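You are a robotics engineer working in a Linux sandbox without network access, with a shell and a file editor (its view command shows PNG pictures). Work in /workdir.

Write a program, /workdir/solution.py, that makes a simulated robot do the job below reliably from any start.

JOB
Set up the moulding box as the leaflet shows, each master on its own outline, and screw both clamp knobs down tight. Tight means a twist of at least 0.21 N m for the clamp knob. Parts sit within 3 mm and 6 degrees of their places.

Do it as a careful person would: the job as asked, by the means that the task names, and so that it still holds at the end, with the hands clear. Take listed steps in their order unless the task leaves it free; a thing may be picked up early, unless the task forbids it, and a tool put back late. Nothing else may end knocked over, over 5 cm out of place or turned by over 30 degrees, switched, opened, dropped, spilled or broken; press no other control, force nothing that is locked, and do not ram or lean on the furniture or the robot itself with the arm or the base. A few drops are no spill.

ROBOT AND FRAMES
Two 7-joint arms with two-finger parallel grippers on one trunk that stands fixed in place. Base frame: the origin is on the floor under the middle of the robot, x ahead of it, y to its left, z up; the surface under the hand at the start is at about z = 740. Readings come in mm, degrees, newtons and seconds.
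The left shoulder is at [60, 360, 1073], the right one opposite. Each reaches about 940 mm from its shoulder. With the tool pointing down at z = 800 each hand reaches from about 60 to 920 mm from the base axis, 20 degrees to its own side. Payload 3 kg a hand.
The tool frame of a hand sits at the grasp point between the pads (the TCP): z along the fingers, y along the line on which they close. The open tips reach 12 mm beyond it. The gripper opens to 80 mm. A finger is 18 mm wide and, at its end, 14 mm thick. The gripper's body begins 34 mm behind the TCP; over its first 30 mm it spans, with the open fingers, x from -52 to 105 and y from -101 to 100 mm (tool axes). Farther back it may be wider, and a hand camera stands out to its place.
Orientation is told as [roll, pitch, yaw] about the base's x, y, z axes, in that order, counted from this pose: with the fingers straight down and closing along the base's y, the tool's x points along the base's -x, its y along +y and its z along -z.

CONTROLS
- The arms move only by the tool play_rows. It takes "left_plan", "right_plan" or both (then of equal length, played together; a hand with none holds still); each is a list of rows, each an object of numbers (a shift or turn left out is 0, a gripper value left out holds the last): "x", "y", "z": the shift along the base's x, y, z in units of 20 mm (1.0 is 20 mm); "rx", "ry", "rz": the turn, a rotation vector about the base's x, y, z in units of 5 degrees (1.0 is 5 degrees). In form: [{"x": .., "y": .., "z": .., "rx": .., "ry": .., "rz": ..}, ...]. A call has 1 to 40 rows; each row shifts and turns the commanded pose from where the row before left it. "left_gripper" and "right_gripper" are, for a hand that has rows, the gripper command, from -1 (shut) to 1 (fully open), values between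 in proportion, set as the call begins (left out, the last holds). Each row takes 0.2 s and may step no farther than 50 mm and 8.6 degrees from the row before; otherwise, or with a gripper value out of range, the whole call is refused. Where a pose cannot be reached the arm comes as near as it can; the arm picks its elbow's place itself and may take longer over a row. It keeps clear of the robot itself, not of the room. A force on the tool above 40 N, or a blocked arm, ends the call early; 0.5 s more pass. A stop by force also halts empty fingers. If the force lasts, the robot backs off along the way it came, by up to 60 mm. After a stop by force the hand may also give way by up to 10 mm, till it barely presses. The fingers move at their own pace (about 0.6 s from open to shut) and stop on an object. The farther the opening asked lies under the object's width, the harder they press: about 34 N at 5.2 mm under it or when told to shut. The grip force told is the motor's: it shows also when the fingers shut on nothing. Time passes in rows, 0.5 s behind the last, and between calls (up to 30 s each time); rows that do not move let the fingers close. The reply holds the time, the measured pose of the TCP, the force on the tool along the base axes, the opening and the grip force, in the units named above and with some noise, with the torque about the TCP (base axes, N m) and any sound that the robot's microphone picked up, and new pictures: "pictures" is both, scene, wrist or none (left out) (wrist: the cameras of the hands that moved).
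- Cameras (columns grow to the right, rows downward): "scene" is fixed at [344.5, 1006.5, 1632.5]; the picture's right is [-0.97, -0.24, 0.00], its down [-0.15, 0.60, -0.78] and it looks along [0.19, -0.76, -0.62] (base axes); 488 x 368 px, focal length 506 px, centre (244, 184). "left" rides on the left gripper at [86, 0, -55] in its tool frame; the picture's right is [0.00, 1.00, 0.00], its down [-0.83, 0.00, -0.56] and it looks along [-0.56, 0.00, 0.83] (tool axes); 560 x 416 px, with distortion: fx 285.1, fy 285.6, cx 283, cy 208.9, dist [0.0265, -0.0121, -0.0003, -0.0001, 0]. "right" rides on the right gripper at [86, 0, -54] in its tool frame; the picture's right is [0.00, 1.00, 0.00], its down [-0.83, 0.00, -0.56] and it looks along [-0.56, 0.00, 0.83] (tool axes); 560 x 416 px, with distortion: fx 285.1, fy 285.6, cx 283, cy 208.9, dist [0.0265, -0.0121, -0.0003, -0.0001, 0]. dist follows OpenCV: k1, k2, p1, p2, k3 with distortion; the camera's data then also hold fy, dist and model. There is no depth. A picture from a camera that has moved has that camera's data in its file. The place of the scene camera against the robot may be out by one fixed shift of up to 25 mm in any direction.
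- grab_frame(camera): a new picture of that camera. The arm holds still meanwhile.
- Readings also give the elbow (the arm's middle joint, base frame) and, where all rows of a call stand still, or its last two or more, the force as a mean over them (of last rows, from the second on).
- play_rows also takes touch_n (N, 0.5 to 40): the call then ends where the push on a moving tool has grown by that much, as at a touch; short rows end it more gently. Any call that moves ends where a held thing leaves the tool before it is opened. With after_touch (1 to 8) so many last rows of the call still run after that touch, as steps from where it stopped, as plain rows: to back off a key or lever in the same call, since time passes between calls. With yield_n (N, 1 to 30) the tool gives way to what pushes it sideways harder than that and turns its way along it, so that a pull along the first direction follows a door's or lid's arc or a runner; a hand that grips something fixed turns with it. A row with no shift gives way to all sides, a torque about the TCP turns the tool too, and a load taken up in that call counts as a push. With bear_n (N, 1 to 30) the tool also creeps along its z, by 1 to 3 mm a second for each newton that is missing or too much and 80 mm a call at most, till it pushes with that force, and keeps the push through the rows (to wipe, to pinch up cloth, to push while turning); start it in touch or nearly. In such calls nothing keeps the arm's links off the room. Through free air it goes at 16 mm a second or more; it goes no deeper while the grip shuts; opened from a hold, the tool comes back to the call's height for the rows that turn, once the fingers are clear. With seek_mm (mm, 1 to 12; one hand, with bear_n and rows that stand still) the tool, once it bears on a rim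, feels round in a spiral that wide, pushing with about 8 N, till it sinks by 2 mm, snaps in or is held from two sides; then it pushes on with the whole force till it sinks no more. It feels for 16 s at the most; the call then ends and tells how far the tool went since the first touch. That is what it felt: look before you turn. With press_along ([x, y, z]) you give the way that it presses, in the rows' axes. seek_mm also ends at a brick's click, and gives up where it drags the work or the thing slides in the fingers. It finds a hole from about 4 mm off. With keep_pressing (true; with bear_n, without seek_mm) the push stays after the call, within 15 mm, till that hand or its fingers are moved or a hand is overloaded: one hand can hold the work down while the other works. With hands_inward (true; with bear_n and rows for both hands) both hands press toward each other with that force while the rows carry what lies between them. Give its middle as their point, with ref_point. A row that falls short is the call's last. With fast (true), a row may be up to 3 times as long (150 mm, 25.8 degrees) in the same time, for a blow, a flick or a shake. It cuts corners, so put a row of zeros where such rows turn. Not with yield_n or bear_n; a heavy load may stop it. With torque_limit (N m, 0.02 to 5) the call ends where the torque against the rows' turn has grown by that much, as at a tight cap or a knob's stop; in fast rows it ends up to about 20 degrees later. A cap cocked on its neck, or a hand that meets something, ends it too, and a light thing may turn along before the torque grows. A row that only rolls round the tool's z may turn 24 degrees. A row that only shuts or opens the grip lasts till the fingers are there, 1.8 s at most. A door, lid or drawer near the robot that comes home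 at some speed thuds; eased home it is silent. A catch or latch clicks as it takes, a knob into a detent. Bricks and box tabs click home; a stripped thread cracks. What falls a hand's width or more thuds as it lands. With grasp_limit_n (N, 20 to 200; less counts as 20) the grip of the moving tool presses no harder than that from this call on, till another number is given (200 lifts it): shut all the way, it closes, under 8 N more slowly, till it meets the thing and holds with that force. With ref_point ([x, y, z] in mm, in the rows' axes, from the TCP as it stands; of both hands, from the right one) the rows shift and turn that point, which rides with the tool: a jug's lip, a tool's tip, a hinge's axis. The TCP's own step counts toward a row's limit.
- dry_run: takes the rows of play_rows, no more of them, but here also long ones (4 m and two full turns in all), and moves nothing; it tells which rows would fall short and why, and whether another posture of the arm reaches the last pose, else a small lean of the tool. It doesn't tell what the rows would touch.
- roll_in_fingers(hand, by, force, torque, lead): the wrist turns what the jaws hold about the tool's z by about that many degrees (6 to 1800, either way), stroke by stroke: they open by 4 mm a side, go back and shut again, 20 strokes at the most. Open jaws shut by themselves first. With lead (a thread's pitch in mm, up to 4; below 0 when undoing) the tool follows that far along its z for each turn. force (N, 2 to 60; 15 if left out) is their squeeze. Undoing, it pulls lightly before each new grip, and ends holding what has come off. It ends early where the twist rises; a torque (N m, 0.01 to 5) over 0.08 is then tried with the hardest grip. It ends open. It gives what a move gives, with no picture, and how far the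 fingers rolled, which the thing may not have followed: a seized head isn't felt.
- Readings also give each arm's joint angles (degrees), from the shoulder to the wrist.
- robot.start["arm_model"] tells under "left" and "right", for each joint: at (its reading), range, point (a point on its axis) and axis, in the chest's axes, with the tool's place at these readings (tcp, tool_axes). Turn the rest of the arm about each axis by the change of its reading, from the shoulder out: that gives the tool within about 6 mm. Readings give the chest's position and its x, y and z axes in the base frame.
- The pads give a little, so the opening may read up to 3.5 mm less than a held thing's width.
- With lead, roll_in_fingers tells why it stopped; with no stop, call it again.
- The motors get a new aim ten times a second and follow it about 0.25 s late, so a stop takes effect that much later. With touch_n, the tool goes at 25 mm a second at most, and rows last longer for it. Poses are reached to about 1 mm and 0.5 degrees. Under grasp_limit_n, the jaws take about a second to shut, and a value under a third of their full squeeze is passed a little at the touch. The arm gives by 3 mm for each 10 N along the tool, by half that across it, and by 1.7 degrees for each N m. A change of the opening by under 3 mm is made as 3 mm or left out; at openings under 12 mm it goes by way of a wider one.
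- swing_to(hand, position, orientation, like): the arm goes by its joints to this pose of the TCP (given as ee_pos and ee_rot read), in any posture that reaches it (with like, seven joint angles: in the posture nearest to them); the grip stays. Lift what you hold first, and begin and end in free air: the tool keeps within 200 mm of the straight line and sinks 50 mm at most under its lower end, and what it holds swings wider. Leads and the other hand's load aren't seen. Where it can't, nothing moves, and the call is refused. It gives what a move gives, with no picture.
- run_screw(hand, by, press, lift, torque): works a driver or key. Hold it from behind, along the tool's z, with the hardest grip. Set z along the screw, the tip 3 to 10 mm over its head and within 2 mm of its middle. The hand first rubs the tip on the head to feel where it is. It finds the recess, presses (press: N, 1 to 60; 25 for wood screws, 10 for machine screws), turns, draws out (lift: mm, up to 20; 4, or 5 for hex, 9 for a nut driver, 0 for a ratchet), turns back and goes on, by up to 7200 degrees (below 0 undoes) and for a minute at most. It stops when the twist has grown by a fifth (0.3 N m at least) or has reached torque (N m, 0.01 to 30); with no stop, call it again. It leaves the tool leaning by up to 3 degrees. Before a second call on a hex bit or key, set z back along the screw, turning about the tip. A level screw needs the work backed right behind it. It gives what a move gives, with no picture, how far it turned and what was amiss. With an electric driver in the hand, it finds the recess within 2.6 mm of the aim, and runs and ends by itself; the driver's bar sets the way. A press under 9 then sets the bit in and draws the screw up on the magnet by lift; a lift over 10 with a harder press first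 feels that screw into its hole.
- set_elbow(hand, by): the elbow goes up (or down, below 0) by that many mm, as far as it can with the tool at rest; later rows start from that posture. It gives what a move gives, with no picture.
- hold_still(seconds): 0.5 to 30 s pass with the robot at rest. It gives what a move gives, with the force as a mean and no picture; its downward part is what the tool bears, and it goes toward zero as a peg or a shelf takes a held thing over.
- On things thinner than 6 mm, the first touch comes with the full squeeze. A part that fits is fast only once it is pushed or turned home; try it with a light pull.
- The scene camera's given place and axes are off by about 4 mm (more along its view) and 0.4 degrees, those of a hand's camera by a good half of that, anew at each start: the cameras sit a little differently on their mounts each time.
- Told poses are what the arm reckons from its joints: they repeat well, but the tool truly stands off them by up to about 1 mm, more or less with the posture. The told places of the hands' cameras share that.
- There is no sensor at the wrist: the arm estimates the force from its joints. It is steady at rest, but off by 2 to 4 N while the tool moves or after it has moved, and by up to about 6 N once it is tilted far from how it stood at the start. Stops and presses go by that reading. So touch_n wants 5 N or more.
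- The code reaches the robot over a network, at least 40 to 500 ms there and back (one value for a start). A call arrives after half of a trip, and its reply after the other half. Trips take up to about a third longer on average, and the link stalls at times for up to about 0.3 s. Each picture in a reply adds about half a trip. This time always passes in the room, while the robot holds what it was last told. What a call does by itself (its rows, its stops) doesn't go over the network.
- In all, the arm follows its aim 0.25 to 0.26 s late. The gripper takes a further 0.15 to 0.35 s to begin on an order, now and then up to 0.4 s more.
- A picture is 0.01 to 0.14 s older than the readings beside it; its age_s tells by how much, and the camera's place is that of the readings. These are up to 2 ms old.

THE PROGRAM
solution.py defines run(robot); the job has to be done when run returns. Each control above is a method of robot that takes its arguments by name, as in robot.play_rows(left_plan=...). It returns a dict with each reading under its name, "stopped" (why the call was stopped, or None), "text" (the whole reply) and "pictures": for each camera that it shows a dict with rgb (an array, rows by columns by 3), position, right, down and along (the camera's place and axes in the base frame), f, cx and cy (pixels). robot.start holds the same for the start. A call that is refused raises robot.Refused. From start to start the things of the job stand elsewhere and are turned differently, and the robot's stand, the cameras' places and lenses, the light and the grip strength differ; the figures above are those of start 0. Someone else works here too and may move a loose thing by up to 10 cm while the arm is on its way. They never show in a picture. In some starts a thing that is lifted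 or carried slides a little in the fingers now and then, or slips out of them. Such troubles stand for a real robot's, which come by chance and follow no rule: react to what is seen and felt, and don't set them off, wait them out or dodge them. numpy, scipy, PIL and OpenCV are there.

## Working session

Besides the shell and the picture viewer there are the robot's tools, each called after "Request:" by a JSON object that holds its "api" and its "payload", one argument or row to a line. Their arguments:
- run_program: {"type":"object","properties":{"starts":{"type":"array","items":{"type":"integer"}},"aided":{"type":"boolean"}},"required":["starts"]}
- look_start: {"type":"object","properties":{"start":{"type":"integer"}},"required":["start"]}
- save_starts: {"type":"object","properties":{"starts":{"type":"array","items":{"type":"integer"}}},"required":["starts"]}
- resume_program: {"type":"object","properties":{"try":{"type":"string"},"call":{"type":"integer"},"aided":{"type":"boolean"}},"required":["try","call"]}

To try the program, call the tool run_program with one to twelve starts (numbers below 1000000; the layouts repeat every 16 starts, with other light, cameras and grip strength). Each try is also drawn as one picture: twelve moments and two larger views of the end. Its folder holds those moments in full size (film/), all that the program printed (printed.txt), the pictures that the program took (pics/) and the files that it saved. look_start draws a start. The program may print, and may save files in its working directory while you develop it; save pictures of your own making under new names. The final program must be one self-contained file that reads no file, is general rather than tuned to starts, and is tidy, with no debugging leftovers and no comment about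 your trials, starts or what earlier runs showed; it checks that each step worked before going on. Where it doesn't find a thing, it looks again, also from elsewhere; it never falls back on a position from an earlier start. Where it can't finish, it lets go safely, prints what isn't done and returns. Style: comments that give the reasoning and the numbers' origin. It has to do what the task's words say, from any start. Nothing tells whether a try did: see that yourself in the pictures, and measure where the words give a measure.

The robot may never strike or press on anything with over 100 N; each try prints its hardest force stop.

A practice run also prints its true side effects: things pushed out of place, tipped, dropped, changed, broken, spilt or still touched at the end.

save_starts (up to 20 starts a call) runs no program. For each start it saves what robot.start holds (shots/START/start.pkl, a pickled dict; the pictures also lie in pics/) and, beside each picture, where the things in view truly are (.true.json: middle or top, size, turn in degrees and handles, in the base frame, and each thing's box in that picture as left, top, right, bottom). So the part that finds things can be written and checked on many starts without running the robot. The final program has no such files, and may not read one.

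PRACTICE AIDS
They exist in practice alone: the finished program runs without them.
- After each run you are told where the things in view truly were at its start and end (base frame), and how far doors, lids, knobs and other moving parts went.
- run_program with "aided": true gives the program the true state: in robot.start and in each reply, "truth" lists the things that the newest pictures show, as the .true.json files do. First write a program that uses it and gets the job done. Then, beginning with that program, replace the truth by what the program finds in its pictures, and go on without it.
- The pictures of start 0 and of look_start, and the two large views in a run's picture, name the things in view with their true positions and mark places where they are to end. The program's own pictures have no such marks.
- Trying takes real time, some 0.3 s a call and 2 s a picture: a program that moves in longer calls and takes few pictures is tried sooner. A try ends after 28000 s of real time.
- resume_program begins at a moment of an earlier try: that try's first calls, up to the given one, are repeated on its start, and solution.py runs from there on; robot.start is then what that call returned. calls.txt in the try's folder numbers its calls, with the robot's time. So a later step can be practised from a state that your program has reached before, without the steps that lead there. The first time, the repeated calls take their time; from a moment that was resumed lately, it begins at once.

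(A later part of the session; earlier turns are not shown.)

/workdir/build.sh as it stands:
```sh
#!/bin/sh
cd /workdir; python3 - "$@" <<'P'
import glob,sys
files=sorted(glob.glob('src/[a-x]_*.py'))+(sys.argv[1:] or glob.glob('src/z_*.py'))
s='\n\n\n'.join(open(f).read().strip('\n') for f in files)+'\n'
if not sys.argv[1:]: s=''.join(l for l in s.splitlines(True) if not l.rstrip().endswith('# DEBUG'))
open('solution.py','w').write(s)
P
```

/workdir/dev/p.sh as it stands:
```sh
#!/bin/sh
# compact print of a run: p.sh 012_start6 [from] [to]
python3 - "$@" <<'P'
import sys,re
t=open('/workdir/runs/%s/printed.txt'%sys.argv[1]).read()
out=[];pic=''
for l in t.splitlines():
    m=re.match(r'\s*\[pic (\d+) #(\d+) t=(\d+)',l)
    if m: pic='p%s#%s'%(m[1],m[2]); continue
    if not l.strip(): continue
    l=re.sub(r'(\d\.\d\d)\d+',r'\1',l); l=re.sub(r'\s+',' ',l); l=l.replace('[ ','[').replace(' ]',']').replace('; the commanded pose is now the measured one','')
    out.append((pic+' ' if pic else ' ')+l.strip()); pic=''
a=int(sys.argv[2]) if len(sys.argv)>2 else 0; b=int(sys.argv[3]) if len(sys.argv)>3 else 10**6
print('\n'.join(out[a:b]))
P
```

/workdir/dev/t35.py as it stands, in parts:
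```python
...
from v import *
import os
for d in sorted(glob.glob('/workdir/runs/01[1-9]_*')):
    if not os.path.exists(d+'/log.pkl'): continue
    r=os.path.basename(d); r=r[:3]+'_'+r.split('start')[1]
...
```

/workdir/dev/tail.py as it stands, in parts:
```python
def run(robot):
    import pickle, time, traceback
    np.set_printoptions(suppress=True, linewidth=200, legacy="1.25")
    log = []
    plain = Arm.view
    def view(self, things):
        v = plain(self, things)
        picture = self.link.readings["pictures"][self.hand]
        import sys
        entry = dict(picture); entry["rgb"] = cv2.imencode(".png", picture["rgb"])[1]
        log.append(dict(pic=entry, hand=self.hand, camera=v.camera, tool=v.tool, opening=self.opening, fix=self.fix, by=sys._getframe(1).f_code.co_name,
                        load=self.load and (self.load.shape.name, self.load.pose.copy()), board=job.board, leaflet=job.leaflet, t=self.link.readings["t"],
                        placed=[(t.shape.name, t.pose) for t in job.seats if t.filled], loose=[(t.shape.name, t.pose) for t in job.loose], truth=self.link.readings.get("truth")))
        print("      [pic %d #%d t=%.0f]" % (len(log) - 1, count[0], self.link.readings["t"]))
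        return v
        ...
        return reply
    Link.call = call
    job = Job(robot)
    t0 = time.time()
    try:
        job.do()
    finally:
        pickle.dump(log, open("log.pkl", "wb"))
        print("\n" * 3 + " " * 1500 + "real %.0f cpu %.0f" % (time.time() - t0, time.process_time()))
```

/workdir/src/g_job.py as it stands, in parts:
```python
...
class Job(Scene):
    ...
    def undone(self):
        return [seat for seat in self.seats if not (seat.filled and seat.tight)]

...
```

View /tmp/a.png

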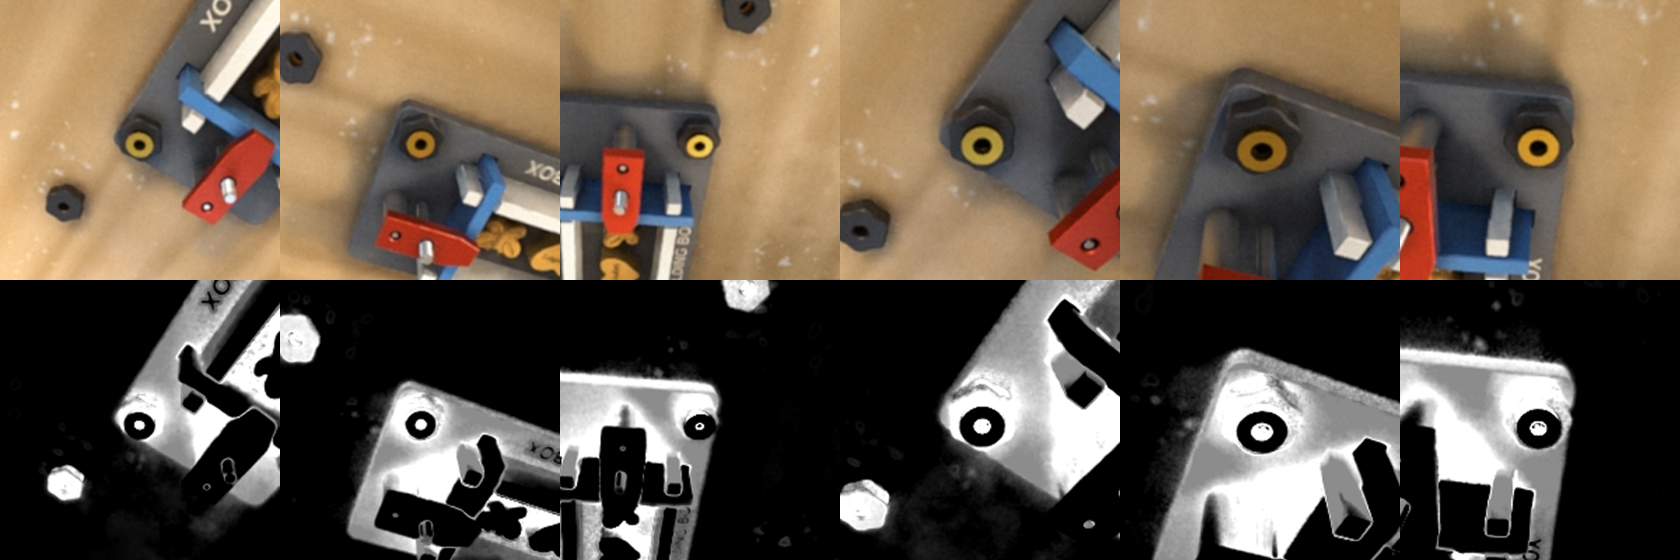

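```bash
cd /workdir; python3 - <<'E'
s=open('dev/tail.py').read()
s=s.replace('''    log = []
''','''    log = []
    import sys as _sys
    _out = _sys.stdout; _sys.stdout = open("log.txt", "w", buffering=1)
''',1)
s=s.replace('''        print("\\n" * 3 + " " * 1500 + "real %.0f cpu %.0f" % (time.time() - t0, time.process_time()))''','''        print("real %.0f cpu %.0f" % (time.time() - t0, time.process_time()))
        _sys.stdout.close(); _sys.stdout = _out
        print("undone", len(job.undone()), "troubles", open("log.txt").read().count("Trouble"))''')
open('dev/tail.py','w').write(s)
s=open('dev/p.sh').read()
s=s.replace("t=open('/workdir/runs/%s/printed.txt'%sys.argv[1]).read()","import os\nd='/workdir/runs/%s/'%sys.argv[1]\nt=open(d+('log.txt' if os.path.exists(d+'log.txt') else 'printed.txt')).read()")
open('dev/p.sh','w').write(s)
E
tail -12 dev/tail.py; grep -n printed dev/*.py | head; cat dev/mktail.py | head -30; ./build.sh dev/tail.py
```

```text
            calls.write("    " + " | ".join(l for l in reply["text"].splitlines() if not l.startswith((o + "_", "chest", "truth")) and "elbow" not in l)[:900] + "\n"); calls.flush()
        return reply
    Link.call = call
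    job = Job(robot)
    t0 = time.time()
    try:
        job.do()
    finally:
        pickle.dump(log, open("log.pkl", "wb"))
        print("real %.0f cpu %.0f" % (time.time() - t0, time.process_time()))
        _sys.stdout.close(); _sys.stdout = _out
        print("undone", len(job.undone()), "troubles", open("log.txt").read().count("Trouble"))
dev/t33.py:12:    pr=open(d+'/printed.txt').read()
dev/t36.py:13:    num={int(m[1]):int(m[2]) for m in re.finditer(r'\[pic (\d+) #(\d+)',open(d+'/printed.txt').read())}
dev/t37.py:15:    num={int(m[1]):int(m[2]) for m in re.finditer(r'\[pic (\d+) #(\d+)',open(d+'/printed.txt').read())}
# dev tail with deliberate drops by layout:  mktail.py "{0:[('long wall','topple')],...}"
from v import *
boards={s:[t for t in truth(s) if t['name']=='moulding board'][0]['centre'][:2] for s in range(16)}
s=open('tail.py').read()
hook='''    BOARDS = %r
    PLAN = %s
    plain_lower = Job.lower_into
    todo = []
    rng = np.random.default_rng(int(robot.start["pictures"]["left"]["rgb"].sum()))
    def lower_into(self, arm, seat, place):
        if not todo:
            layout = min(BOARDS, key=lambda k: length(self.board[:2, 3] - BOARDS[k]))
            todo.extend([None] + PLAN.get(layout, []))
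        for entry in todo[1:]:
            if entry[0] in seat.shape.name:
                if entry[1] == "skip":
                    todo.remove(entry); break
                todo.remove(entry)
                now = arm.load.carried(arm.pose)
                if entry[1] == "topple":
                    room = Room(self.things())
                    side = max((-1, 1), key=lambda side: room.gap_to(Thing(now.shape, shift(z=-30) @ now.pose @ shift(y=-side * 35))))
                    arm.move(about(arm.pose[:3, 3], spin(side * 22 * now.pose[:3, 0])) @ arm.pose)
                elif entry[1] == "tumble":
                    arm.move(shift(z=35) @ arm.pose @ turn(y=35 * np.sign(arm.pose[0, 0])))
                else:
                    off = shift(*rng.uniform(-30, 30, 2)) if len(entry) < 3 else shift(*entry[2])
                    self.travel(arm, shift(z=STUD_TOP + 12 - place[2, 3]) @ self.board @ off @ place @ turn(z=rng.uniform(-15, 15)) @ invert(arm.load.pose))
                print("SABOTAGE", entry)
                load, arm.load = arm.load, None
```

Request:
{"api": "run_program", "payload": {
  "starts": [236,237,238,239,240,241,242,243,244,245,246,247],
  "aided": true
}}

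```text
start 236: the program ran to its end; ended at 895 s after 284 calls; force stops 0; side effects: none; picture: runs/016_start236/film.png
truly, at the start (base frame, mm): moulding board middle [664.0, 85.0, 782.0], turned -102.0 degrees; frog master middle [522.0, -239.0, 749.0], turned 57.0 degrees; heart master middle [504.0, 19.0, 749.0], turned 29.0 degrees; butterfly master middle [479.0, 175.0, 749.0], turned -157.0 degrees; long wall middle [626.0, 372.0, 762.0], turned -112.0 degrees; end wall middle [447.0, 389.0, 762.0], turned -97.0 degrees; clamp strap middle [475.0, 258.0, 745.0], turned 160.0 degrees; long wall middle [773.0, 386.0, 762.0], turned -116.0 degrees; end wall middle [525.0, 403.0, 762.0], turned -120.0 degrees; clamp strap middle [448.0, -134.0, 745.0], turned -103.0 degrees; clamp knob middle [818.0, -147.0, 748.0], turned 154.0 degrees; clamp knob middle [658.0, -204.0, 748.0], turned 104.0 degrees
truly, at the end (base frame, mm): moulding board middle [661.0, 85.0, 782.0], turned -102.0 degrees; frog master middle [672.0, 138.0, 768.0], turned -102.0 degrees; heart master middle [658.0, 87.0, 768.0], turned -102.0 degrees; butterfly master middle [649.0, 32.0, 768.0], turned -102.0 degrees; long wall middle [623.0, 94.0, 776.0], turned -102.0 degrees; end wall middle [644.0, 0.0, 776.0], turned -12.0 degrees; clamp strap middle [685.0, 199.0, 803.0], turned 78.0 degrees; long wall middle [699.0, 78.0, 776.0], turned -102.0 degrees; end wall middle [679.0, 172.0, 776.0], turned 168.0 degrees; clamp strap middle [638.0, -28.0, 803.0], turned -102.0 degrees; clamp knob middle [685.0, 201.0, 816.0], turned 61.0 degrees; clamp knob middle [637.0, -30.0, 816.0], turned 120.0 degrees; chubby brush middle [458.0, -590.0, 746.0],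 turned -87.0 degrees; chubby brush middle [506.0, -590.0, 746.0], turned -92.0 degrees; case lid middle [648.0, -560.0, 770.0], turned -90.0 degrees; paint pack middle [538.0, 830.0, 748.0], turned -85.0 degrees
undone 0 troubles 0

start 237: the program ran to its end; ended at 893 s after 262 calls; force stops 0; side effects: none; picture: runs/016_start237/film.png
truly, at the start (base frame, mm): moulding board middle [593.0, 49.0, 782.0], turned -91.0 degrees; frog master middle [724.0, -161.0, 749.0], turned 85.0 degrees; heart master middle [416.0, 1.0, 749.0], turned 131.0 degrees; butterfly master middle [482.0, 23.0, 749.0], turned -74.0 degrees; long wall middle [720.0, 278.0, 762.0], turned -81.0 degrees; end wall middle [447.0, 340.0, 762.0], turned -91.0 degrees; clamp strap middle [452.0, 203.0, 745.0], turned -91.0 degrees; long wall middle [579.0, 364.0, 762.0], turned -78.0 degrees; end wall middle [500.0, 313.0, 762.0], turned -93.0 degrees; clamp strap middle [614.0, -203.0, 745.0], turned 65.0 degrees; clamp knob middle [441.0, -128.0, 748.0], turned 157.0 degrees; clamp knob middle [546.0, -307.0, 748.0], turned -100.0 degrees; leaflet middle [891.0, -27.0, 873.0], turned -97.0 degrees
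truly, at the end (base frame, mm): moulding board middle [589.0, 47.0, 782.0], turned -90.0 degrees; frog master middle [591.0, 101.0, 768.0], turned -89.0 degrees; heart master middle [587.0, 48.0, 768.0], turned -91.0 degrees; butterfly master middle [588.0, -7.0, 768.0], turned -90.0 degrees; long wall middle [629.0, 47.0, 776.0], turned -90.0 degrees; end wall middle [589.0, -41.0, 776.0], turned 180.0 degrees; clamp strap middle [589.0, -69.0, 803.0], turned -90.0 degrees; long wall middle [551.0, 47.0, 776.0], turned -90.0 degrees; end wall middle [590.0, 135.0, 776.0], turned 0.0 degrees; clamp strap middle [590.0, 163.0, 803.0], turned 90.0 degrees; clamp knob middle [590.0, 165.0, 816.0], turned 132.0 degrees; clamp knob middle [589.0, -71.0, 816.0], turned -49.0 degrees; chubby brush middle [408.0, -690.0, 746.0], turned -87.0 degrees; chubby brush middle [456.0, -690.0, 746.0], turned -92.0 degrees; paint pack middle [488.0, 730.0, 748.0], turned -85.0 degrees; case lid middle [598.0, -660.0, 770.0], turned -90.0 degrees
truly, parts that move: pink kit box right side turns from 90 (shut) to 0 (open) degrees: 0 at the start, 0 to 0 on the way, 0 at the end
undone 0 troubles 0

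start 238: the program ran to its end; ended at 862 s after 281 calls; force stops 0; side effects: none; picture: runs/016_start238/film.png
truly, at the start (base frame, mm): moulding board middle [606.0, 114.0, 782.0], turned -89.0 degrees; frog master middle [413.0, -130.0, 749.0], turned 37.0 degrees; heart master middle [676.0, -264.0, 749.0], turned 15.0 degrees; butterfly master middle [793.0, -178.0, 749.0], turned -103.0 degrees; long wall middle [622.0, 409.0, 762.0], turned -89.0 degrees; end wall middle [522.0, 407.0, 762.0], turned -83.0 degrees; clamp strap middle [789.0, 75.0, 745.0], turned -100.0 degrees; long wall middle [756.0, 402.0, 762.0], turned -83.0 degrees; end wall middle [575.0, 405.0, 762.0], turned -82.0 degrees; clamp strap middle [459.0, 328.0, 745.0], turned 176.0 degrees; clamp knob middle [572.0, -120.0, 748.0], turned -173.0 degrees; clamp knob middle [525.0, -261.0, 748.0], turned 46.0 degrees; leaflet middle [948.0, 77.0, 873.0], turned -94.0 degrees
truly, at the end (base frame, mm): moulding board middle [602.0, 114.0, 782.0], turned -88.0 degrees; frog master middle [602.0, 168.0, 768.0], turned -88.0 degrees; heart master middle [599.0, 114.0, 768.0], turned -88.0 degrees; butterfly master middle [603.0, 59.0, 768.0], turned -88.0 degrees; long wall middle [641.0, 115.0, 776.0], turned -88.0 degrees; end wall middle [605.0, 26.0, 776.0], turned 2.0 degrees; clamp strap middle [605.0, -1.0, 803.0], turned -88.0 degrees; long wall middle [563.0, 112.0, 776.0], turned -88.0 degrees; end wall middle [599.0, 202.0, 776.0], turned 2.0 degrees; clamp strap middle [598.0, 229.0, 803.0], turned 93.0 degrees; clamp knob middle [598.0, 232.0, 816.0], turned 136.0 degrees; clamp knob middle [605.0, -4.0, 816.0], turned 60.0 degrees; chubby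 brush middle [458.0, -590.0, 746.0], turned -87.0 degrees; chubby brush middle [506.0, -590.0, 746.0], turned -92.0 degrees; case lid middle [648.0, -560.0, 770.0], turned -90.0 degrees; paint pack middle [538.0, 830.0, 748.0], turned -85.0 degrees
undone 0 troubles 0

start 239: the program ran to its end; ended at 879 s after 290 calls; force stops 1, the hardest at 40 N; side effects: none; picture: runs/016_start239/film.png
truly, at the start (base frame, mm): moulding board middle [656.0, 122.0, 782.0], turned -8.0 degrees; frog master middle [639.0, -169.0, 749.0], turned -86.0 degrees; heart master middle [902.0, -231.0, 749.0], turned -79.0 degrees; butterfly master middle [800.0, -36.0, 749.0], turned 44.0 degrees; long wall middle [657.0, 413.0, 762.0], turned -100.0 degrees; end wall middle [547.0, 289.0, 762.0], turned -81.0 degrees; clamp strap middle [479.0, 317.0, 745.0], turned -54.0 degrees; long wall middle [725.0, 420.0, 762.0], turned -99.0 degrees; end wall middle [600.0, 315.0, 762.0], turned -99.0 degrees; clamp strap middle [746.0, -222.0, 745.0], turned -69.0 degrees; clamp knob middle [651.0, -102.0, 748.0], turned 85.0 degrees; clamp knob middle [708.0, -14.0, 748.0], turned -105.0 degrees
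truly, at the end (base frame, mm): moulding board middle [654.0, 122.0, 782.0], turned -8.0 degrees; frog master middle [601.0, 131.0, 768.0], turned -9.0 degrees; heart master middle [654.0, 119.0, 768.0], turned -9.0 degrees; butterfly master middle [708.0, 113.0, 768.0], turned -9.0 degrees; long wall middle [649.0, 83.0, 776.0], turned -8.0 degrees; end wall middle [742.0, 109.0, 776.0], turned -98.0 degrees; clamp strap middle [769.0, 106.0, 803.0], turned -8.0 degrees; long wall middle [660.0, 160.0, 776.0], turned -8.0 degrees; end wall middle [568.0, 135.0, 776.0], turned -98.0 degrees; clamp strap middle [540.0, 139.0, 803.0], turned 173.0 degrees; clamp knob middle [771.0, 105.0, 816.0], turned 154.0 degrees; clamp knob middle [538.0, 139.0, 816.0], turned -25.0 degrees; chubby brush middle [508.0, -640.0, 746.0], turned -87.0 degrees; chubby brush middle [556.0, -640.0, 746.0], turned -92.0 degrees; case lid middle [698.0, -610.0, 770.0], turned -90.0 degrees
undone 0 troubles 0

start 240: the program ran to its end; ended at 1082 s after 363 calls; force stops 0; side effects: none; picture: runs/016_start240/film.png
truly, at the start (base frame, mm): moulding board middle [611.0, 3.0, 782.0], turned -99.0 degrees; frog master middle [647.0, -378.0, 749.0], turned -129.0 degrees; heart master middle [888.0, -273.0, 749.0], turned 2.0 degrees; butterfly master middle [518.0, -272.0, 749.0], turned -138.0 degrees; long wall middle [798.0, 220.0, 762.0], turned -95.0 degrees; end wall middle [655.0, 270.0, 762.0], turned -88.0 degrees; clamp strap middle [478.0, 99.0, 745.0], turned -102.0 degrees; long wall middle [724.0, 320.0, 762.0], turned -94.0 degrees; end wall middle [517.0, 281.0, 762.0], turned -110.0 degrees; clamp strap middle [717.0, -219.0, 745.0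], turned -159.0 degrees; clamp knob middle [794.0, -170.0, 748.0], turned 156.0 degrees; clamp knob middle [928.0, -202.0, 748.0], turned 2.0 degrees; case lid middle [698.0, -660.0, 770.0], turned -90.0 degrees
truly, at the end (base frame, mm): moulding board middle [609.0, 3.0, 782.0], turned -99.0 degrees; frog master middle [618.0, 56.0, 768.0], turned -100.0 degrees; heart master middle [606.0, 4.0, 768.0], turned -100.0 degrees; butterfly master middle [599.0, -51.0, 768.0], turned -99.0 degrees; long wall middle [570.0, 9.0, 776.0], turned -99.0 degrees; end wall middle [595.0, -84.0, 776.0], turned -9.0 degrees; clamp strap middle [627.0, 117.0, 803.0], turned 80.0 degrees; long wall middle [647.0, -3.0, 776.0], turned -99.0 degrees; end wall middle [623.0, 90.0, 776.0], turned -9.0 degrees; clamp strap middle [590.0, -111.0, 803.0], turned -99.0 degrees; clamp knob middle [590.0, -114.0, 816.0], turned -177.0 degrees; clamp knob middle [627.0, 119.0, 816.0], turned 61.0 degrees; chubby brush middle [508.0, -690.0, 746.0], turned -87.0 degrees; chubby brush middle [556.0, -690.0, 746.0], turned -92.0 degrees; paint pack middle [588.0, 730.0, 748.0], turned -85.0 degrees; case lid middle [698.0, -660.0, 770.0], turned -90.0 degrees
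undone 0 troubles 1

start 241: the program ran to its end; ended at 875 s after 269 calls; force stops 0; side effects: none; picture: runs/016_start241/film.png
truly, at the start (base frame, mm): moulding board middle [653.0, 40.0, 782.0], turned -93.0 degrees; frog master middle [669.0, -237.0, 749.0], turned -36.0 degrees; heart master middle [512.0, -212.0, 749.0], turned -4.0 degrees; butterfly master middle [830.0, -203.0, 749.0], turned 126.0 degrees; long wall middle [625.0, 382.0, 762.0], turned -76.0 degrees; end wall middle [488.0, 381.0, 762.0], turned -69.0 degrees; clamp strap middle [501.0, 128.0, 745.0], turned 110.0 degrees; long wall middle [723.0, 343.0, 762.0], turned -88.0 degrees; end wall middle [571.0, 361.0, 762.0], turned -91.0 degrees; clamp strap middle [523.0, 261.0, 745.0], turned 101.0 degrees; clamp knob middle [490.0, -40.0, 748.0], turned -152.0 degrees; clamp knob middle [508.0, -290.0, 748.0], turned -102.0 degrees
truly, at the end (base frame, mm): moulding board middle [651.0, 39.0, 782.0], turned -93.0 degrees; frog master middle [655.0, 93.0, 768.0], turned -94.0 degrees; heart master middle [647.0, 40.0, 768.0], turned -94.0 degrees; butterfly master middle [646.0, -14.0, 768.0], turned -93.0 degrees; long wall middle [689.0, 37.0, 776.0], turned -93.0 degrees; end wall middle [656.0, 127.0, 776.0], turned -3.0 degrees; clamp strap middle [657.0, 155.0, 803.0], turned 86.0 degrees; long wall middle [612.0, 41.0, 776.0], turned -93.0 degrees; end wall middle [646.0, -49.0, 776.0], turned -3.0 degrees; clamp strap middle [643.0, -76.0, 803.0], turned -93.0 degrees; clamp knob middle [658.0, 157.0, 816.0], turned 131.0 degrees; clamp knob middle [643.0, -78.0, 816.0], turned -171.0 degrees; chubby brush middle [458.0, -640.0, 746.0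], turned -87.0 degrees; chubby brush middle [506.0, -640.0, 746.0], turned -92.0 degrees; case lid middle [648.0, -610.0, 770.0], turned -90.0 degrees
undone 0 troubles 0

start 242: the program ran to its end; ended at 814 s after 259 calls; force stops 0; side effects: none; picture: runs/016_start242/film.png
truly, at the start (base frame, mm): moulding board middle [698.0, 80.0, 782.0], turned -90.0 degrees; frog master middle [597.0, -130.0, 749.0], turned 74.0 degrees; heart master middle [809.0, 87.0, 749.0], turned 179.0 degrees; butterfly master middle [542.0, 47.0, 749.0], turned -38.0 degrees; long wall middle [652.0, 409.0, 762.0], turned -93.0 degrees; end wall middle [479.0, 377.0, 762.0], turned -90.0 degrees; clamp strap middle [505.0, 172.0, 745.0], turned -144.0 degrees; long wall middle [708.0, 423.0, 762.0], turned -92.0 degrees; end wall middle [581.0, 282.0, 762.0], turned -110.0 degrees; clamp strap middle [549.0, -303.0, 745.0], turned -115.0 degrees; clamp knob middle [544.0, -45.0, 748.0], turned 28.0 degrees; clamp knob middle [822.0, -105.0, 748.0], turned 55.0 degrees
truly, at the end (base frame, mm): moulding board middle [695.0, 79.0, 782.0], turned -90.0 degrees; frog master middle [697.0, 133.0, 768.0], turned -89.0 degrees; heart master middle [693.0, 80.0, 768.0], turned -90.0 degrees; butterfly master middle [695.0, 25.0, 768.0], turned -90.0 degrees; long wall middle [657.0, 79.0, 776.0], turned -90.0 degrees; end wall middle [696.0, -9.0, 776.0], turned 0.0 degrees; clamp strap middle [695.0, 195.0, 803.0], turned 91.0 degrees; long wall middle [735.0, 80.0, 776.0], turned -90.0 degrees; end wall middle [696.0, 167.0, 776.0], turned 0.0 degrees; clamp strap middle [696.0, -37.0, 803.0], turned -90.0 degrees; clamp knob middle [695.0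, 197.0, 816.0], turned -50.0 degrees; clamp knob middle [696.0, -39.0, 816.0], turned -47.0 degrees; chubby brush middle [508.0, -640.0, 746.0], turned -87.0 degrees; chubby brush middle [556.0, -640.0, 746.0], turned -92.0 degrees; paint pack middle [588.0, 780.0, 748.0], turned -85.0 degrees; case lid middle [698.0, -610.0, 770.0], turned -90.0 degrees
undone 0 troubles 0

start 243: the program ran to its end; ended at 775 s after 262 calls; force stops 0; side effects: none; picture: runs/016_start243/film.png
truly, at the start (base frame, mm): moulding board middle [635.0, 177.0, 782.0], turned -117.0 degrees; frog master middle [624.0, -75.0, 749.0], turned 31.0 degrees; heart master middle [552.0, -135.0, 749.0], turned -178.0 degrees; butterfly master middle [424.0, 262.0, 749.0], turned -147.0 degrees; long wall middle [624.0, 534.0, 762.0], turned -85.0 degrees; end wall middle [481.0, 508.0, 762.0], turned -72.0 degrees; clamp strap middle [445.0, 353.0, 745.0], turned 63.0 degrees; long wall middle [689.0, 533.0, 762.0], turned -91.0 degrees; end wall middle [576.0, 516.0, 762.0], turned -80.0 degrees; clamp strap middle [459.0, -131.0, 745.0], turned -88.0 degrees; clamp knob middle [771.0, -140.0, 748.0], turned -151.0 degrees; clamp knob middle [521.0, -69.0, 748.0], turned -81.0 degrees
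truly, at the end (base frame, mm): moulding board middle [630.0, 176.0, 782.0], turned -118.0 degrees; frog master middle [655.0, 223.0, 768.0], turned -118.0 degrees; heart master middle [628.0, 178.0, 768.0], turned -118.0 degrees; butterfly master middle [604.0, 129.0, 768.0], turned -118.0 degrees; long wall middle [665.0, 158.0, 776.0], turned -117.0 degrees; end wall middle [589.0, 98.0, 776.0], turned -28.0 degrees; clamp strap middle [684.0, 278.0, 803.0], turned 63.0 degrees; long wall middle [596.0, 194.0, 776.0], turned -118.0 degrees; end wall middle [671.0, 254.0, 776.0], turned -27.0 degrees; clamp strap middle [576.0, 73.0, 803.0], turned -117.0 degrees; clamp knob middle [575.0, 71.0, 816.0], turned -156.0 degrees; clamp knob middle [684.0, 281.0, 816.0], turned -137.0 degrees; chubby brush middle [458.0, -540.0, 746.0], turned -87.0 degrees; chubby brush middle [506.0, -540.0, 746.0], turned -92.0 degrees; case lid middle [648.0, -510.0, 770.0], turned -90.0 degrees
undone 0 troubles 0

start 244: the program ran to its end; ended at 866 s after 271 calls; force stops 0; side effects: none; picture: runs/016_start244/film.png
truly, at the start (base frame, mm): moulding board middle [722.0, 141.0, 782.0], turned -86.0 degrees; frog master middle [627.0, -197.0, 749.0], turned 49.0 degrees; heart master middle [752.0, -157.0, 749.0], turned -128.0 degrees; butterfly master middle [793.0, -261.0, 749.0], turned 34.0 degrees; long wall middle [689.0, 432.0, 762.0], turned -91.0 degrees; end wall middle [541.0, 456.0, 762.0], turned -102.0 degrees; clamp strap middle [514.0, 84.0, 745.0], turned 145.0 degrees; long wall middle [798.0, 467.0, 762.0], turned -111.0 degrees; end wall middle [586.0, 435.0, 762.0], turned -95.0 degrees; clamp strap middle [576.0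, 274.0, 745.0], turned 159.0 degrees; clamp knob middle [804.0, -92.0, 748.0], turned 8.0 degrees; clamp knob middle [541.0, -48.0, 748.0], turned 152.0 degrees; case lid middle [698.0, -560.0, 770.0], turned -90.0 degrees
truly, at the end (base frame, mm): moulding board middle [719.0, 141.0, 782.0], turned -85.0 degrees; frog master middle [716.0, 194.0, 768.0], turned -86.0 degrees; heart master middle [716.0, 141.0, 768.0], turned -86.0 degrees; butterfly master middle [722.0, 87.0, 768.0], turned -85.0 degrees; long wall middle [680.0, 138.0, 776.0], turned -85.0 degrees; end wall middle [726.0, 53.0, 776.0], turned 5.0 degrees; clamp strap middle [728.0, 26.0, 803.0], turned -85.0 degrees; long wall middle [758.0, 144.0, 776.0], turned -85.0 degrees; end wall middle [713.0, 229.0, 776.0], turned 4.0 degrees; clamp strap middle [710.0, 256.0, 803.0], turned 95.0 degrees; clamp knob middle [728.0, 23.0, 816.0], turned 16.0 degrees; clamp knob middle [710.0, 258.0, 816.0], turned 134.0 degrees; chubby brush middle [508.0, -590.0, 746.0], turned -87.0 degrees; chubby brush middle [556.0, -590.0, 746.0], turned -92.0 degrees; case lid middle [698.0, -560.0, 770.0], turned -90.0 degrees
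undone 0 troubles 0

start 245: the program ran to its end; ended at 932 s after 297 calls; force stops 0; side effects: none; picture: runs/016_start245/film.png
truly, at the start (base frame, mm): moulding board middle [737.0, 46.0, 782.0], turned 88.0 degrees; frog master middle [566.0, -296.0, 749.0], turned 23.0 degrees; heart master middle [551.0, -210.0, 749.0], turned -34.0 degrees; butterfly master middle [847.0, -202.0, 749.0], turned 113.0 degrees; long wall middle [690.0, 428.0, 762.0], turned -78.0 degrees; end wall middle [556.0, 387.0, 762.0], turned -115.0 degrees; clamp strap middle [590.0, -124.0, 745.0], turned 46.0 degrees; long wall middle [799.0, 407.0, 762.0], turned -127.0 degrees; end wall middle [636.0, 350.0, 762.0], turned -89.0 degrees; clamp strap middle [578.0, -24.0, 745.0], turned 151.0 degrees; clamp knob middle [549.0, 75.0, 748.0], turned -165.0 degrees; clamp knob middle [650.0, -309.0, 748.0], turned -64.0 degrees; case lid middle [698.0, -610.0, 770.0], turned -90.0 degrees; chubby brush middle [556.0, -640.0, 746.0], turned -92.0 degrees; chubby brush middle [508.0, -640.0, 746.0], turned -87.0 degrees
truly, at the end (base frame, mm): moulding board middle [732.0, 47.0, 782.0], turned 90.0 degrees; frog master middle [730.0, -7.0, 768.0], turned 91.0 degrees; heart master middle [734.0, 47.0, 768.0], turned 89.0 degrees; butterfly master middle [734.0, 101.0, 768.0], turned 89.0 degrees; long wall middle [771.0, 46.0, 776.0], turned -90.0 degrees; end wall middle [731.0, -41.0, 776.0], turned 180.0 degrees; clamp strap middle [733.0, 163.0, 803.0], turned 90.0 degrees; long wall middle [693.0, 47.0, 776.0], turned 90.0 degrees; end wall middle [733.0, 135.0, 776.0], turned 0.0 degrees; clamp strap middle [732.0, -69.0, 803.0],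 turned -90.0 degrees; clamp knob middle [733.0, 165.0, 816.0], turned 71.0 degrees; clamp knob middle [731.0, -71.0, 816.0], turned -105.0 degrees; chubby brush middle [508.0, -640.0, 746.0], turned -87.0 degrees; chubby brush middle [556.0, -640.0, 746.0], turned -92.0 degrees; case lid middle [698.0, -610.0, 770.0], turned -90.0 degrees
undone 0 troubles 0

start 246: the program ran to its end; ended at 928 s after 269 calls; force stops 0; side effects: none; picture: runs/016_start246/film.png
truly, at the start (base frame, mm): moulding board middle [688.0, 110.0, 782.0], turned -86.0 degrees; frog master middle [515.0, -279.0, 749.0], turned 169.0 degrees; heart master middle [468.0, -100.0, 749.0], turned 78.0 degrees; butterfly master middle [650.0, -123.0, 749.0], turned -66.0 degrees; long wall middle [645.0, 428.0, 762.0], turned -79.0 degrees; end wall middle [469.0, 357.0, 762.0], turned -73.0 degrees; clamp strap middle [561.0, -143.0, 745.0], turned 17.0 degrees; long wall middle [744.0, 451.0, 762.0], turned -89.0 degrees; end wall middle [587.0, 359.0, 762.0], turned -104.0 degrees; clamp strap middle [529.0, 41.0, 745.0], turned 144.0 degrees; clamp knob middle [726.0, -192.0, 748.0], turned 56.0 degrees; clamp knob middle [630.0, -250.0, 748.0], turned 168.0 degrees; leaflet middle [893.0, 132.0, 873.0], turned -88.0 degrees; case lid middle [648.0, -560.0, 770.0], turned -90.0 degrees; chubby brush middle [506.0, -590.0, 746.0], turned -92.0 degrees
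truly, at the end (base frame, mm): moulding board middle [686.0, 109.0, 782.0], turned -86.0 degrees; frog master middle [683.0, 164.0, 768.0], turned -85.0 degrees; heart master middle [683.0, 109.0, 768.0], turned -86.0 degrees; butterfly master middle [688.0, 55.0, 768.0], turned -88.0 degrees; long wall middle [647.0, 107.0, 776.0], turned -86.0 degrees; end wall middle [692.0, 21.0, 776.0], turned 4.0 degrees; clamp strap middle [693.0, -7.0, 803.0], turned -86.0 degrees; long wall middle [725.0, 112.0, 776.0], turned -86.0 degrees; end wall middle [680.0, 197.0, 776.0], turned 4.0 degrees; clamp strap middle [678.0, 224.0, 803.0], turned 94.0 degrees; clamp knob middle [677.0, 227.0, 816.0], turned 73.0 degrees; clamp knob middle [694.0, -8.0, 816.0], turned -161.0 degrees; chubby brush middle [458.0, -590.0, 746.0], turned -87.0 degrees; chubby brush middle [506.0, -590.0, 746.0], turned -92.0 degrees; case lid middle [648.0, -560.0, 770.0], turned -90.0 degrees; paint pack middle [538.0, 830.0, 748.0], turned -85.0 degrees
undone 0 troubles 0

start 247: the program ran to its end; ended at 834 s after 262 calls; force stops 0; side effects: none; picture: runs/016_start247/film.png
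truly, at the start (base frame, mm): moulding board middle [659.0, 49.0, 782.0], turned -93.0 degrees; frog master middle [511.0, -187.0, 749.0], turned 48.0 degrees; heart master middle [595.0, -202.0, 749.0], turned 104.0 degrees; butterfly master middle [717.0, -340.0, 749.0], turned 36.0 degrees; long wall middle [696.0, 365.0, 762.0], turned -95.0 degrees; end wall middle [519.0, 210.0, 762.0], turned -81.0 degrees; clamp strap middle [563.0, 440.0, 745.0], turned 30.0 degrees; long wall middle [792.0, 318.0, 762.0], turned -85.0 degrees; end wall middle [631.0, 322.0, 762.0], turned -95.0 degrees; clamp strap middle [723.0, -245.0, 745.0], turned 44.0 degrees; clamp knob middle [518.0, -328.0, 748.0], turned 94.0 degrees; clamp knob middle [778.0, -27.0, 748.0], turned 177.0 degrees
truly, at the end (base frame, mm): moulding board middle [657.0, 49.0, 782.0], turned -93.0 degrees; frog master middle [661.0, 102.0, 768.0], turned -94.0 degrees; heart master middle [655.0, 49.0, 768.0], turned -93.0 degrees; butterfly master middle [652.0, -5.0, 768.0], turned -93.0 degrees; long wall middle [618.0, 51.0, 776.0], turned -94.0 degrees; end wall middle [662.0, 137.0, 776.0], turned -4.0 degrees; clamp strap middle [650.0, -67.0, 803.0], turned -93.0 degrees; long wall middle [696.0, 46.0, 776.0], turned -93.0 degrees; end wall middle [651.0, -39.0, 776.0], turned -4.0 degrees; clamp strap middle [664.0, 164.0, 803.0], turned 87.0 degrees; clamp knob middle [664.0, 166.0, 816.0], turned -54.0 degrees; clamp knob middle [650.0, -69.0, 816.0], turned 68.0 degrees; chubby brush middle [508.0, -690.0, 746.0], turned -87.0 degrees; chubby brush middle [556.0, -690.0, 746.0], turned -92.0 degrees; paint pack middle [588.0, 730.0, 748.0], turned -85.0 degrees; case lid middle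 [698.0, -660.0, 770.0], turned -90.0 degrees
truly, parts that move: pink kit box right front ear turns from 90 (shut) to 0 (open) degrees: -0 at the start, -0 to -0 on the way, -0 at the end
undone 0 troubles 0
```

```bash
cd /workdir; grep -n -B6 -A22 Trouble runs/016_start240/log.txt | cut -c1-200 | grep -v "^.*\[pic"; grep -n -i -B3 -A3 "40 N\|above 40\|force stop\|stopped by" runs/016_start239/replies.txt | cut -c1-700 | head -40
```

```text
70-   board [ 0.39  0.11 -0.06] [-0.    0.   -0.01] [   0.77    0.62 2868.81]
71-   placed heart master [-0.02 -0.    0.58] [ 0.6  0.1 -1.4] [  0.82   0.82 321.12]
73-take long wall left cost 2.6 lean 0 [ 0.7 -0.9 -0. ] [ 0.   0.  -0.1] [  0.95   0.9  762.  ]
74-  width 9.9 for 10.0 33.1 [ 0.1  0.4 -0.5]
75:Trouble: the long wall slipped out of the fingers.
79-  guess long wall [743. 320. 745.] tilt 90 [   0.88    0.86 1178.61]
80-  guess long wall [702. 109. 762.] tilt 0 [  0.31   0.16 581.46]
81-  guess long wall [727. 213. 762.] tilt 0 [   0.19    0.14 1566.17]
85-     [742.4 320.  744.5] tilt 90 [   0.92    0.91 1570.55] 0.45
86-     [742.3 319.9 745. ] tilt 90 [   0.84    0.83 2335.63] 0.83
87-     [742.4 320.  745. ] tilt 90 [   0.92    0.91 1576.  ] 0.91
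88-  examined long wall [742.4 320.  745. ] tilt 90 90 [   0.92    0.91 1576.  ] support 0.0
92-   placed butterfly master [-0.34  0.18  0.54] [-0.5  0.1 -0.1] [  0.93   0.93 632.77]
93-   placed heart master [-0.26  0.32  0.62] [-0.9  0.2 -1.2] [  0.93   0.91 611.8 ]
94-   placed frog master [-0.1   0.59 -0.01] [-1.1 -0.2 -1.2] [  0.95   0.95 585.11]
96-take long wall left cost 3.3 lean 0 [ 0.5 -1.2 -0. ] [-0.   0.  -0.1] [  0.89   0.81 739.88]
97-  width 9.9 for 10.0 32.5 [-0.  -1.   0.9]
174-#99 play_rows {'left_plan': 8, 'touch_n': 8}
175-    t: 193.8 | left_ee_pos: [656.3, 122.8, 775.8] | left_ee_rot: [0.2, -0.3, -158.3] | left_ft_force: [0.5, 1.2, 0.4] | left_ft_torque: [-0.14, 0.06, 0.15] | left_width: 37.0 | left_grasp_force: 35.2 | left_joint angles: [21.9, 41.5, -0.3, 104.6, 0.9, 34.0, -137.3] | left joints allow a turn about the tool's z of: [100.0, -290.0] | stopped in row 6 (left hand): the force on the tool changed by as much as was asked; the commanded pose now lies on the row's line, as far along as the tool got
176-#100 play_rows {'left_plan': 5, 'bear_n': 10, 'press_along': [0, 0, -1], 'seek_mm': 4}
177:    t: 198.7 | left_ee_pos: [656.8, 123.2, 773.2] | left_ee_rot: [0.8, -0.6, -158.2] | left_ft_force: [-0.4, 1.3, -0.4] | left_mean force: [-1.86, -0.42, 9.39] | left_ft_torque: [-0.27, 0.08, 0.0] | left_width: 37.0 | left_grasp_force: 35.1 | left_joint angles: [20.9, 41.8, 0.6, 104.5, 0.9, 33.6, -137.6] | left joints allow a turn about the tool's z of: [100.0, -290.0] | the left tool went since the first touch: [0.2, 0.3, -2.5] | stops so far: 1, the hardest at 40 N | stopped in row 5 (left hand): the force on the tool passed its limit at 40 N (the readings are from after the stop); the commanded pose is now the measured one
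178-#101 play_rows {'left_plan': 1, 'left_gripper': 0.125}
179:    t: 199.9 | left_ee_pos: [655.9, 123.3, 772.1] | left_ee_rot: [0.6, -0.7, -158.2] | left_ft_force: [-1.2, -2.3, 1.3] | left_mean force: [-0.62, -0.77, 2.52] | left_ft_torque: [0.18, -0.11, 0.13] | left_width: 44.9 | left_grasp_force: 0.1 | left_joint angles: [20.9, 41.8, 0.6, 104.6, 0.9, 33.7, -137.6] | left joints allow a turn about the tool's z of: [100.0, -290.0] | stops so far: 1, the hardest at 40 N
180-#102 play_rows {'left_plan': 5}
181:    t: 201.5 | left_ee_pos: [655.9, 123.2, 826.3] | left_ee_rot: [0.7, -0.7, -158.3] | left_ft_force: [0.4, -1.2, -0.9] | left_ft_torque: [0.06, 0.06, -0.09] | left_width: 44.9 | left_grasp_force: 0.1 | left_joint angles: [20.3, 35.3, 1.2, 106.3, 0.4, 38.4, -137.3] | left joints allow a turn about the tool's z of: [100.0, -290.0] | stops so far: 1, the hardest at 40 N
182-#103 grab_frame {'camera': 'left'}
183-#104 play_rows {'left_plan': 8}
184:    t: 211.2 | left_ee_pos: [662.1, 437.4, 831.6] | left_ee_rot: [0.0, 0.0, -99.7] | left_ft_force: [-1.4, -0.9, -0.1] | left_ft_torque: [0.0, -0.13, -0.01] | left_width: 44.9 | left_grasp_force: 0.1 | left_joint angles: [7.6, 31.3, -15.1, 114.3, 13.2, 36.0, -115.8] | left joints allow a turn about the tool's z of: [140.0, -260.0] | stops so far: 1, the hardest at 40 N
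185-#105 play_rows {'left_plan': 1, 'left_gripper': -0.44999999999999984}
186:    t: 212.9 | left_ee_pos: [661.7, 438.3, 831.5] | left_ee_rot: [0.0, 0.0, -99.7] | left_ft_force: [-1.1, -1.4, -0.3] | left_mean force: [-1.51, -0.82, -0.06] | left_ft_torque: [0.07, -0.12, -0.02] | left_width: 21.8 | left_grasp_force: 0.1 | left_joint angles: [7.6, 31.3, -15.1, 114.4, 13.2, 36.0, -115.9] | left joints allow a turn about the tool's z of: [140.0, -260.0] | stops so far: 1, the hardest at 40 N
187-#106 grab_frame {'camera': 'left'}
188-#107 play_rows {'left_plan': 2}
189:    t: 214.3 | left_ee_pos: [661.6, 438.1, 811.5] | left_ee_rot: [0.0, 0.0, -100.2] | left_ft_force: [-0.3, -0.9, 0.9] | left_ft_torque: [-0.04, 0.01, 0.16] | left_width: 21.8 | left_grasp_force: 0.1 | left_joint angles: [6.7, 33.6, -14.0, 114.0, 13.8, 34.0, -116.8] | left joints allow a turn about the tool's z of: [140.0, -260.0] | stops so far: 1, the hardest at 40 N
190-#108 play_rows {'left_plan': 18, 'touch_n': 8}
191:    t: 218.5 | left_ee_pos: [661.0, 438.5, 774.8] | left_ee_rot: [0.0, 0.0, -100.2] | left_ft_force: [0.0, 0.7, 0.6] | left_ft_torque: [-0.1, 0.08, 0.05] | left_width: 21.8 | left_grasp_force: 0.1 | left_joint angles: [5.3, 38.1, -12.2, 112.8, 14.9, 30.6, -117.5] | left joints allow a turn about the tool's z of: [140.0, -260.0] | stops so far: 1, the hardest at 40 N
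192-#109 play_rows {'left_plan': 1, 'left_gripper': -1.0}
193:    t: 219.7 | left_ee_pos: [661.2, 438.1, 774.9] | left_ee_rot: [0.0, 0.0, -100.2] | left_ft_force: [0.2, 0.3, 0.3] | left_mean force: [0.49, 0.2, 0.23] | left_ft_torque: [0.03, 0.2, 0.11] | left_width: 10.1 | left_grasp_force: 35.2 | left_joint angles: [5.3, 38.1, -12.2, 112.8, 14.8, 30.6, -117.5] | left joints allow a turn about the tool's z of: [140.0, -260.0] | stops so far: 1, the hardest at 40 N
194-#110 play_rows {'left_plan': 3}
195:    t: 220.9 | left_ee_pos: [661.0, 437.7, 804.8] | left_ee_rot: [-0.1, 0.0, -100.2] | left_ft_force: [-1.9, 0.6, -2.0] | left_ft_torque: [-0.06, -0.2, -0.05] | left_width: 10.1 | left_grasp_force: 34.7 | left_joint angles: [6.0, 34.2, -13.1, 113.9, 13.4, 33.3, -116.4] | left joints allow a turn about the tool's z of: [140.0, -260.0] | stops so far: 1, the hardest at 40 N
196-#111 play_rows {'left_plan': 15}
197:    t: 224.7 | left_ee_pos: [627.0, 88.2, 884.7] | left_ee_rot: [0.2, -0.1, -8.3] | left_ft_force: [-2.4, 1.8, -1.8] | left_ft_torque: [-0.12, -0.11, -0.02] | left_width: 10.1 | left_grasp_force: 34.8 | left_joint angles: [50.6, 30.3, -26.7, 109.1, 18.4, 44.8, 5.5] | left joints allow a turn about the tool's z of: [260.0, -130.0] | stops so far: 1, the hardest at 40 N
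198-#112 grab_frame {'camera': 'left'}
199-#113 set_elbow {'hand': 'left', 'by': 300}
200:    t: 227.1 | left_ee_pos: [626.6, 88.9, 885.2] | left_ee_rot: [0.2, -0.1, -7.8] | left_ft_force: [-0.2, -0.3, -3.5] | left_ft_torque: [-0.07, 0.08, -0.08] | left_width: 10.1 | left_grasp_force: 35.5 | left_joint angles: [40.1, 28.1, -15.4, 109.6, 10.1, 43.6, 11.3] | left hand out of reach, approached as far as the arm can: row 1 | stops so far: 1, the hardest at 40 N
201-#114 play_rows {'left_plan': 2}
202:    t: 228.1 | left_ee_pos: [627.1, 88.1, 830.4] | left_ee_rot: [0.1, -0.6, -7.9] | left_ft_force: [-0.6, 0.2, 0.5] | left_ft_torque: [-0.09, 0.01, 0.13] | left_width: 10.1 | left_grasp_force: 35.0 | left_joint angles: [38.8, 34.0, -13.5, 109.6, 12.0, 37.3, 10.1] | left joints allow a turn about the tool's z of: [260.0, -130.0] | stops so far: 1, the hardest at 40 N
203-#115 grab_frame {'camera': 'left'}
204-#116 play_rows {'left_plan': 3}
205:    t: 230.4 | left_ee_pos: [627.3, 87.8, 805.5] | left_ee_rot: [0.1, -0.4, -8.5] | left_ft_force: [-1.9, 1.6, -0.1] | left_ft_torque: [-0.24, -0.08, 0.05] | left_width: 10.1 | left_grasp_force: 35.5 | left_joint angles: [37.9, 37.0, -12.5, 108.8, 12.6, 35.2, 9.1] | left joints allow a turn about the tool's z of: [260.0, -130.0] | stops so far: 1, the hardest at 40 N
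206-#117 play_rows {'left_plan': 3}
207:    t: 231.6 | left_ee_pos: [626.9, 88.1, 798.7] | left_ee_rot: [0.1, -0.4, -8.0] | left_ft_force: [-0.6, 0.6, -0.6] | left_ft_torque: [-0.14, -0.04, 0.06] | left_width: 10.1 | left_grasp_force: 35.1 | left_joint angles: [37.9, 37.7, -12.4, 108.8, 12.9, 34.6, 9.5] | left joints allow a turn about the tool's z of: [260.0, -130.0] | stops so far: 1, the hardest at 40 N
208-#118 play_rows {'left_plan': 8, 'touch_n': 8}
209:    t: 233.9 | left_ee_pos: [627.0, 88.4, 788.9] | left_ee_rot: [0.1, -0.3, -8.0] | left_ft_force: [0.4, 1.0, 2.3] | left_ft_torque: [-0.12, 0.33, 0.04] | left_width: 10.1 | left_grasp_force: 35.1 | left_joint angles: [37.5, 38.9, -12.0, 108.3, 13.1, 33.9, 9.3] | left joints allow a turn about the tool's z of: [260.0, -130.0] | stops so far: 1, the hardest at 40 N | stopped in row 8 (left hand): the force on the tool changed by as much as was asked; the commanded pose now lies on the row's line, as far along as the tool got
210-#119 play_rows {'left_plan': 1, 'left_gripper': -0.5475}
211:    t: 235.4 | left_ee_pos: [626.7, 88.6, 788.7] | left_ee_rot: [-0.3, -0.5, -8.0] | left_ft_force: [-1.2, 0.8, 0.3] | left_mean force: [-0.9, 0.74, 0.86] | left_ft_torque: [-0.19, -0.02, 0.03] | left_width: 18.0 | left_grasp_force: 0.1 | left_joint angles: [37.1, 38.8, -11.6, 108.6, 13.5, 33.3, 8.8] | left joints allow a turn about the tool's z of: [260.0, -130.0] | stops so far: 1, the hardest at 40 N
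212-#120 play_rows {'left_plan': 5}
213:    t: 237.0 | left_ee_pos: [626.3, 88.4, 843.5] | left_ee_rot: [-0.3, -0.5, -8.0] | left_ft_force: [-1.0, -0.5, -2.5] | left_ft_torque: [-0.01, -0.02, 0.04] | left_width: 18.0 | left_grasp_force: 0.0 | left_joint angles: [38.2, 32.2, -13.0, 110.0, 11.3, 38.4, 10.2] | left joints allow a turn about the tool's z of: [260.0, -130.0] | stops so far: 1, the hardest at 40 N
```

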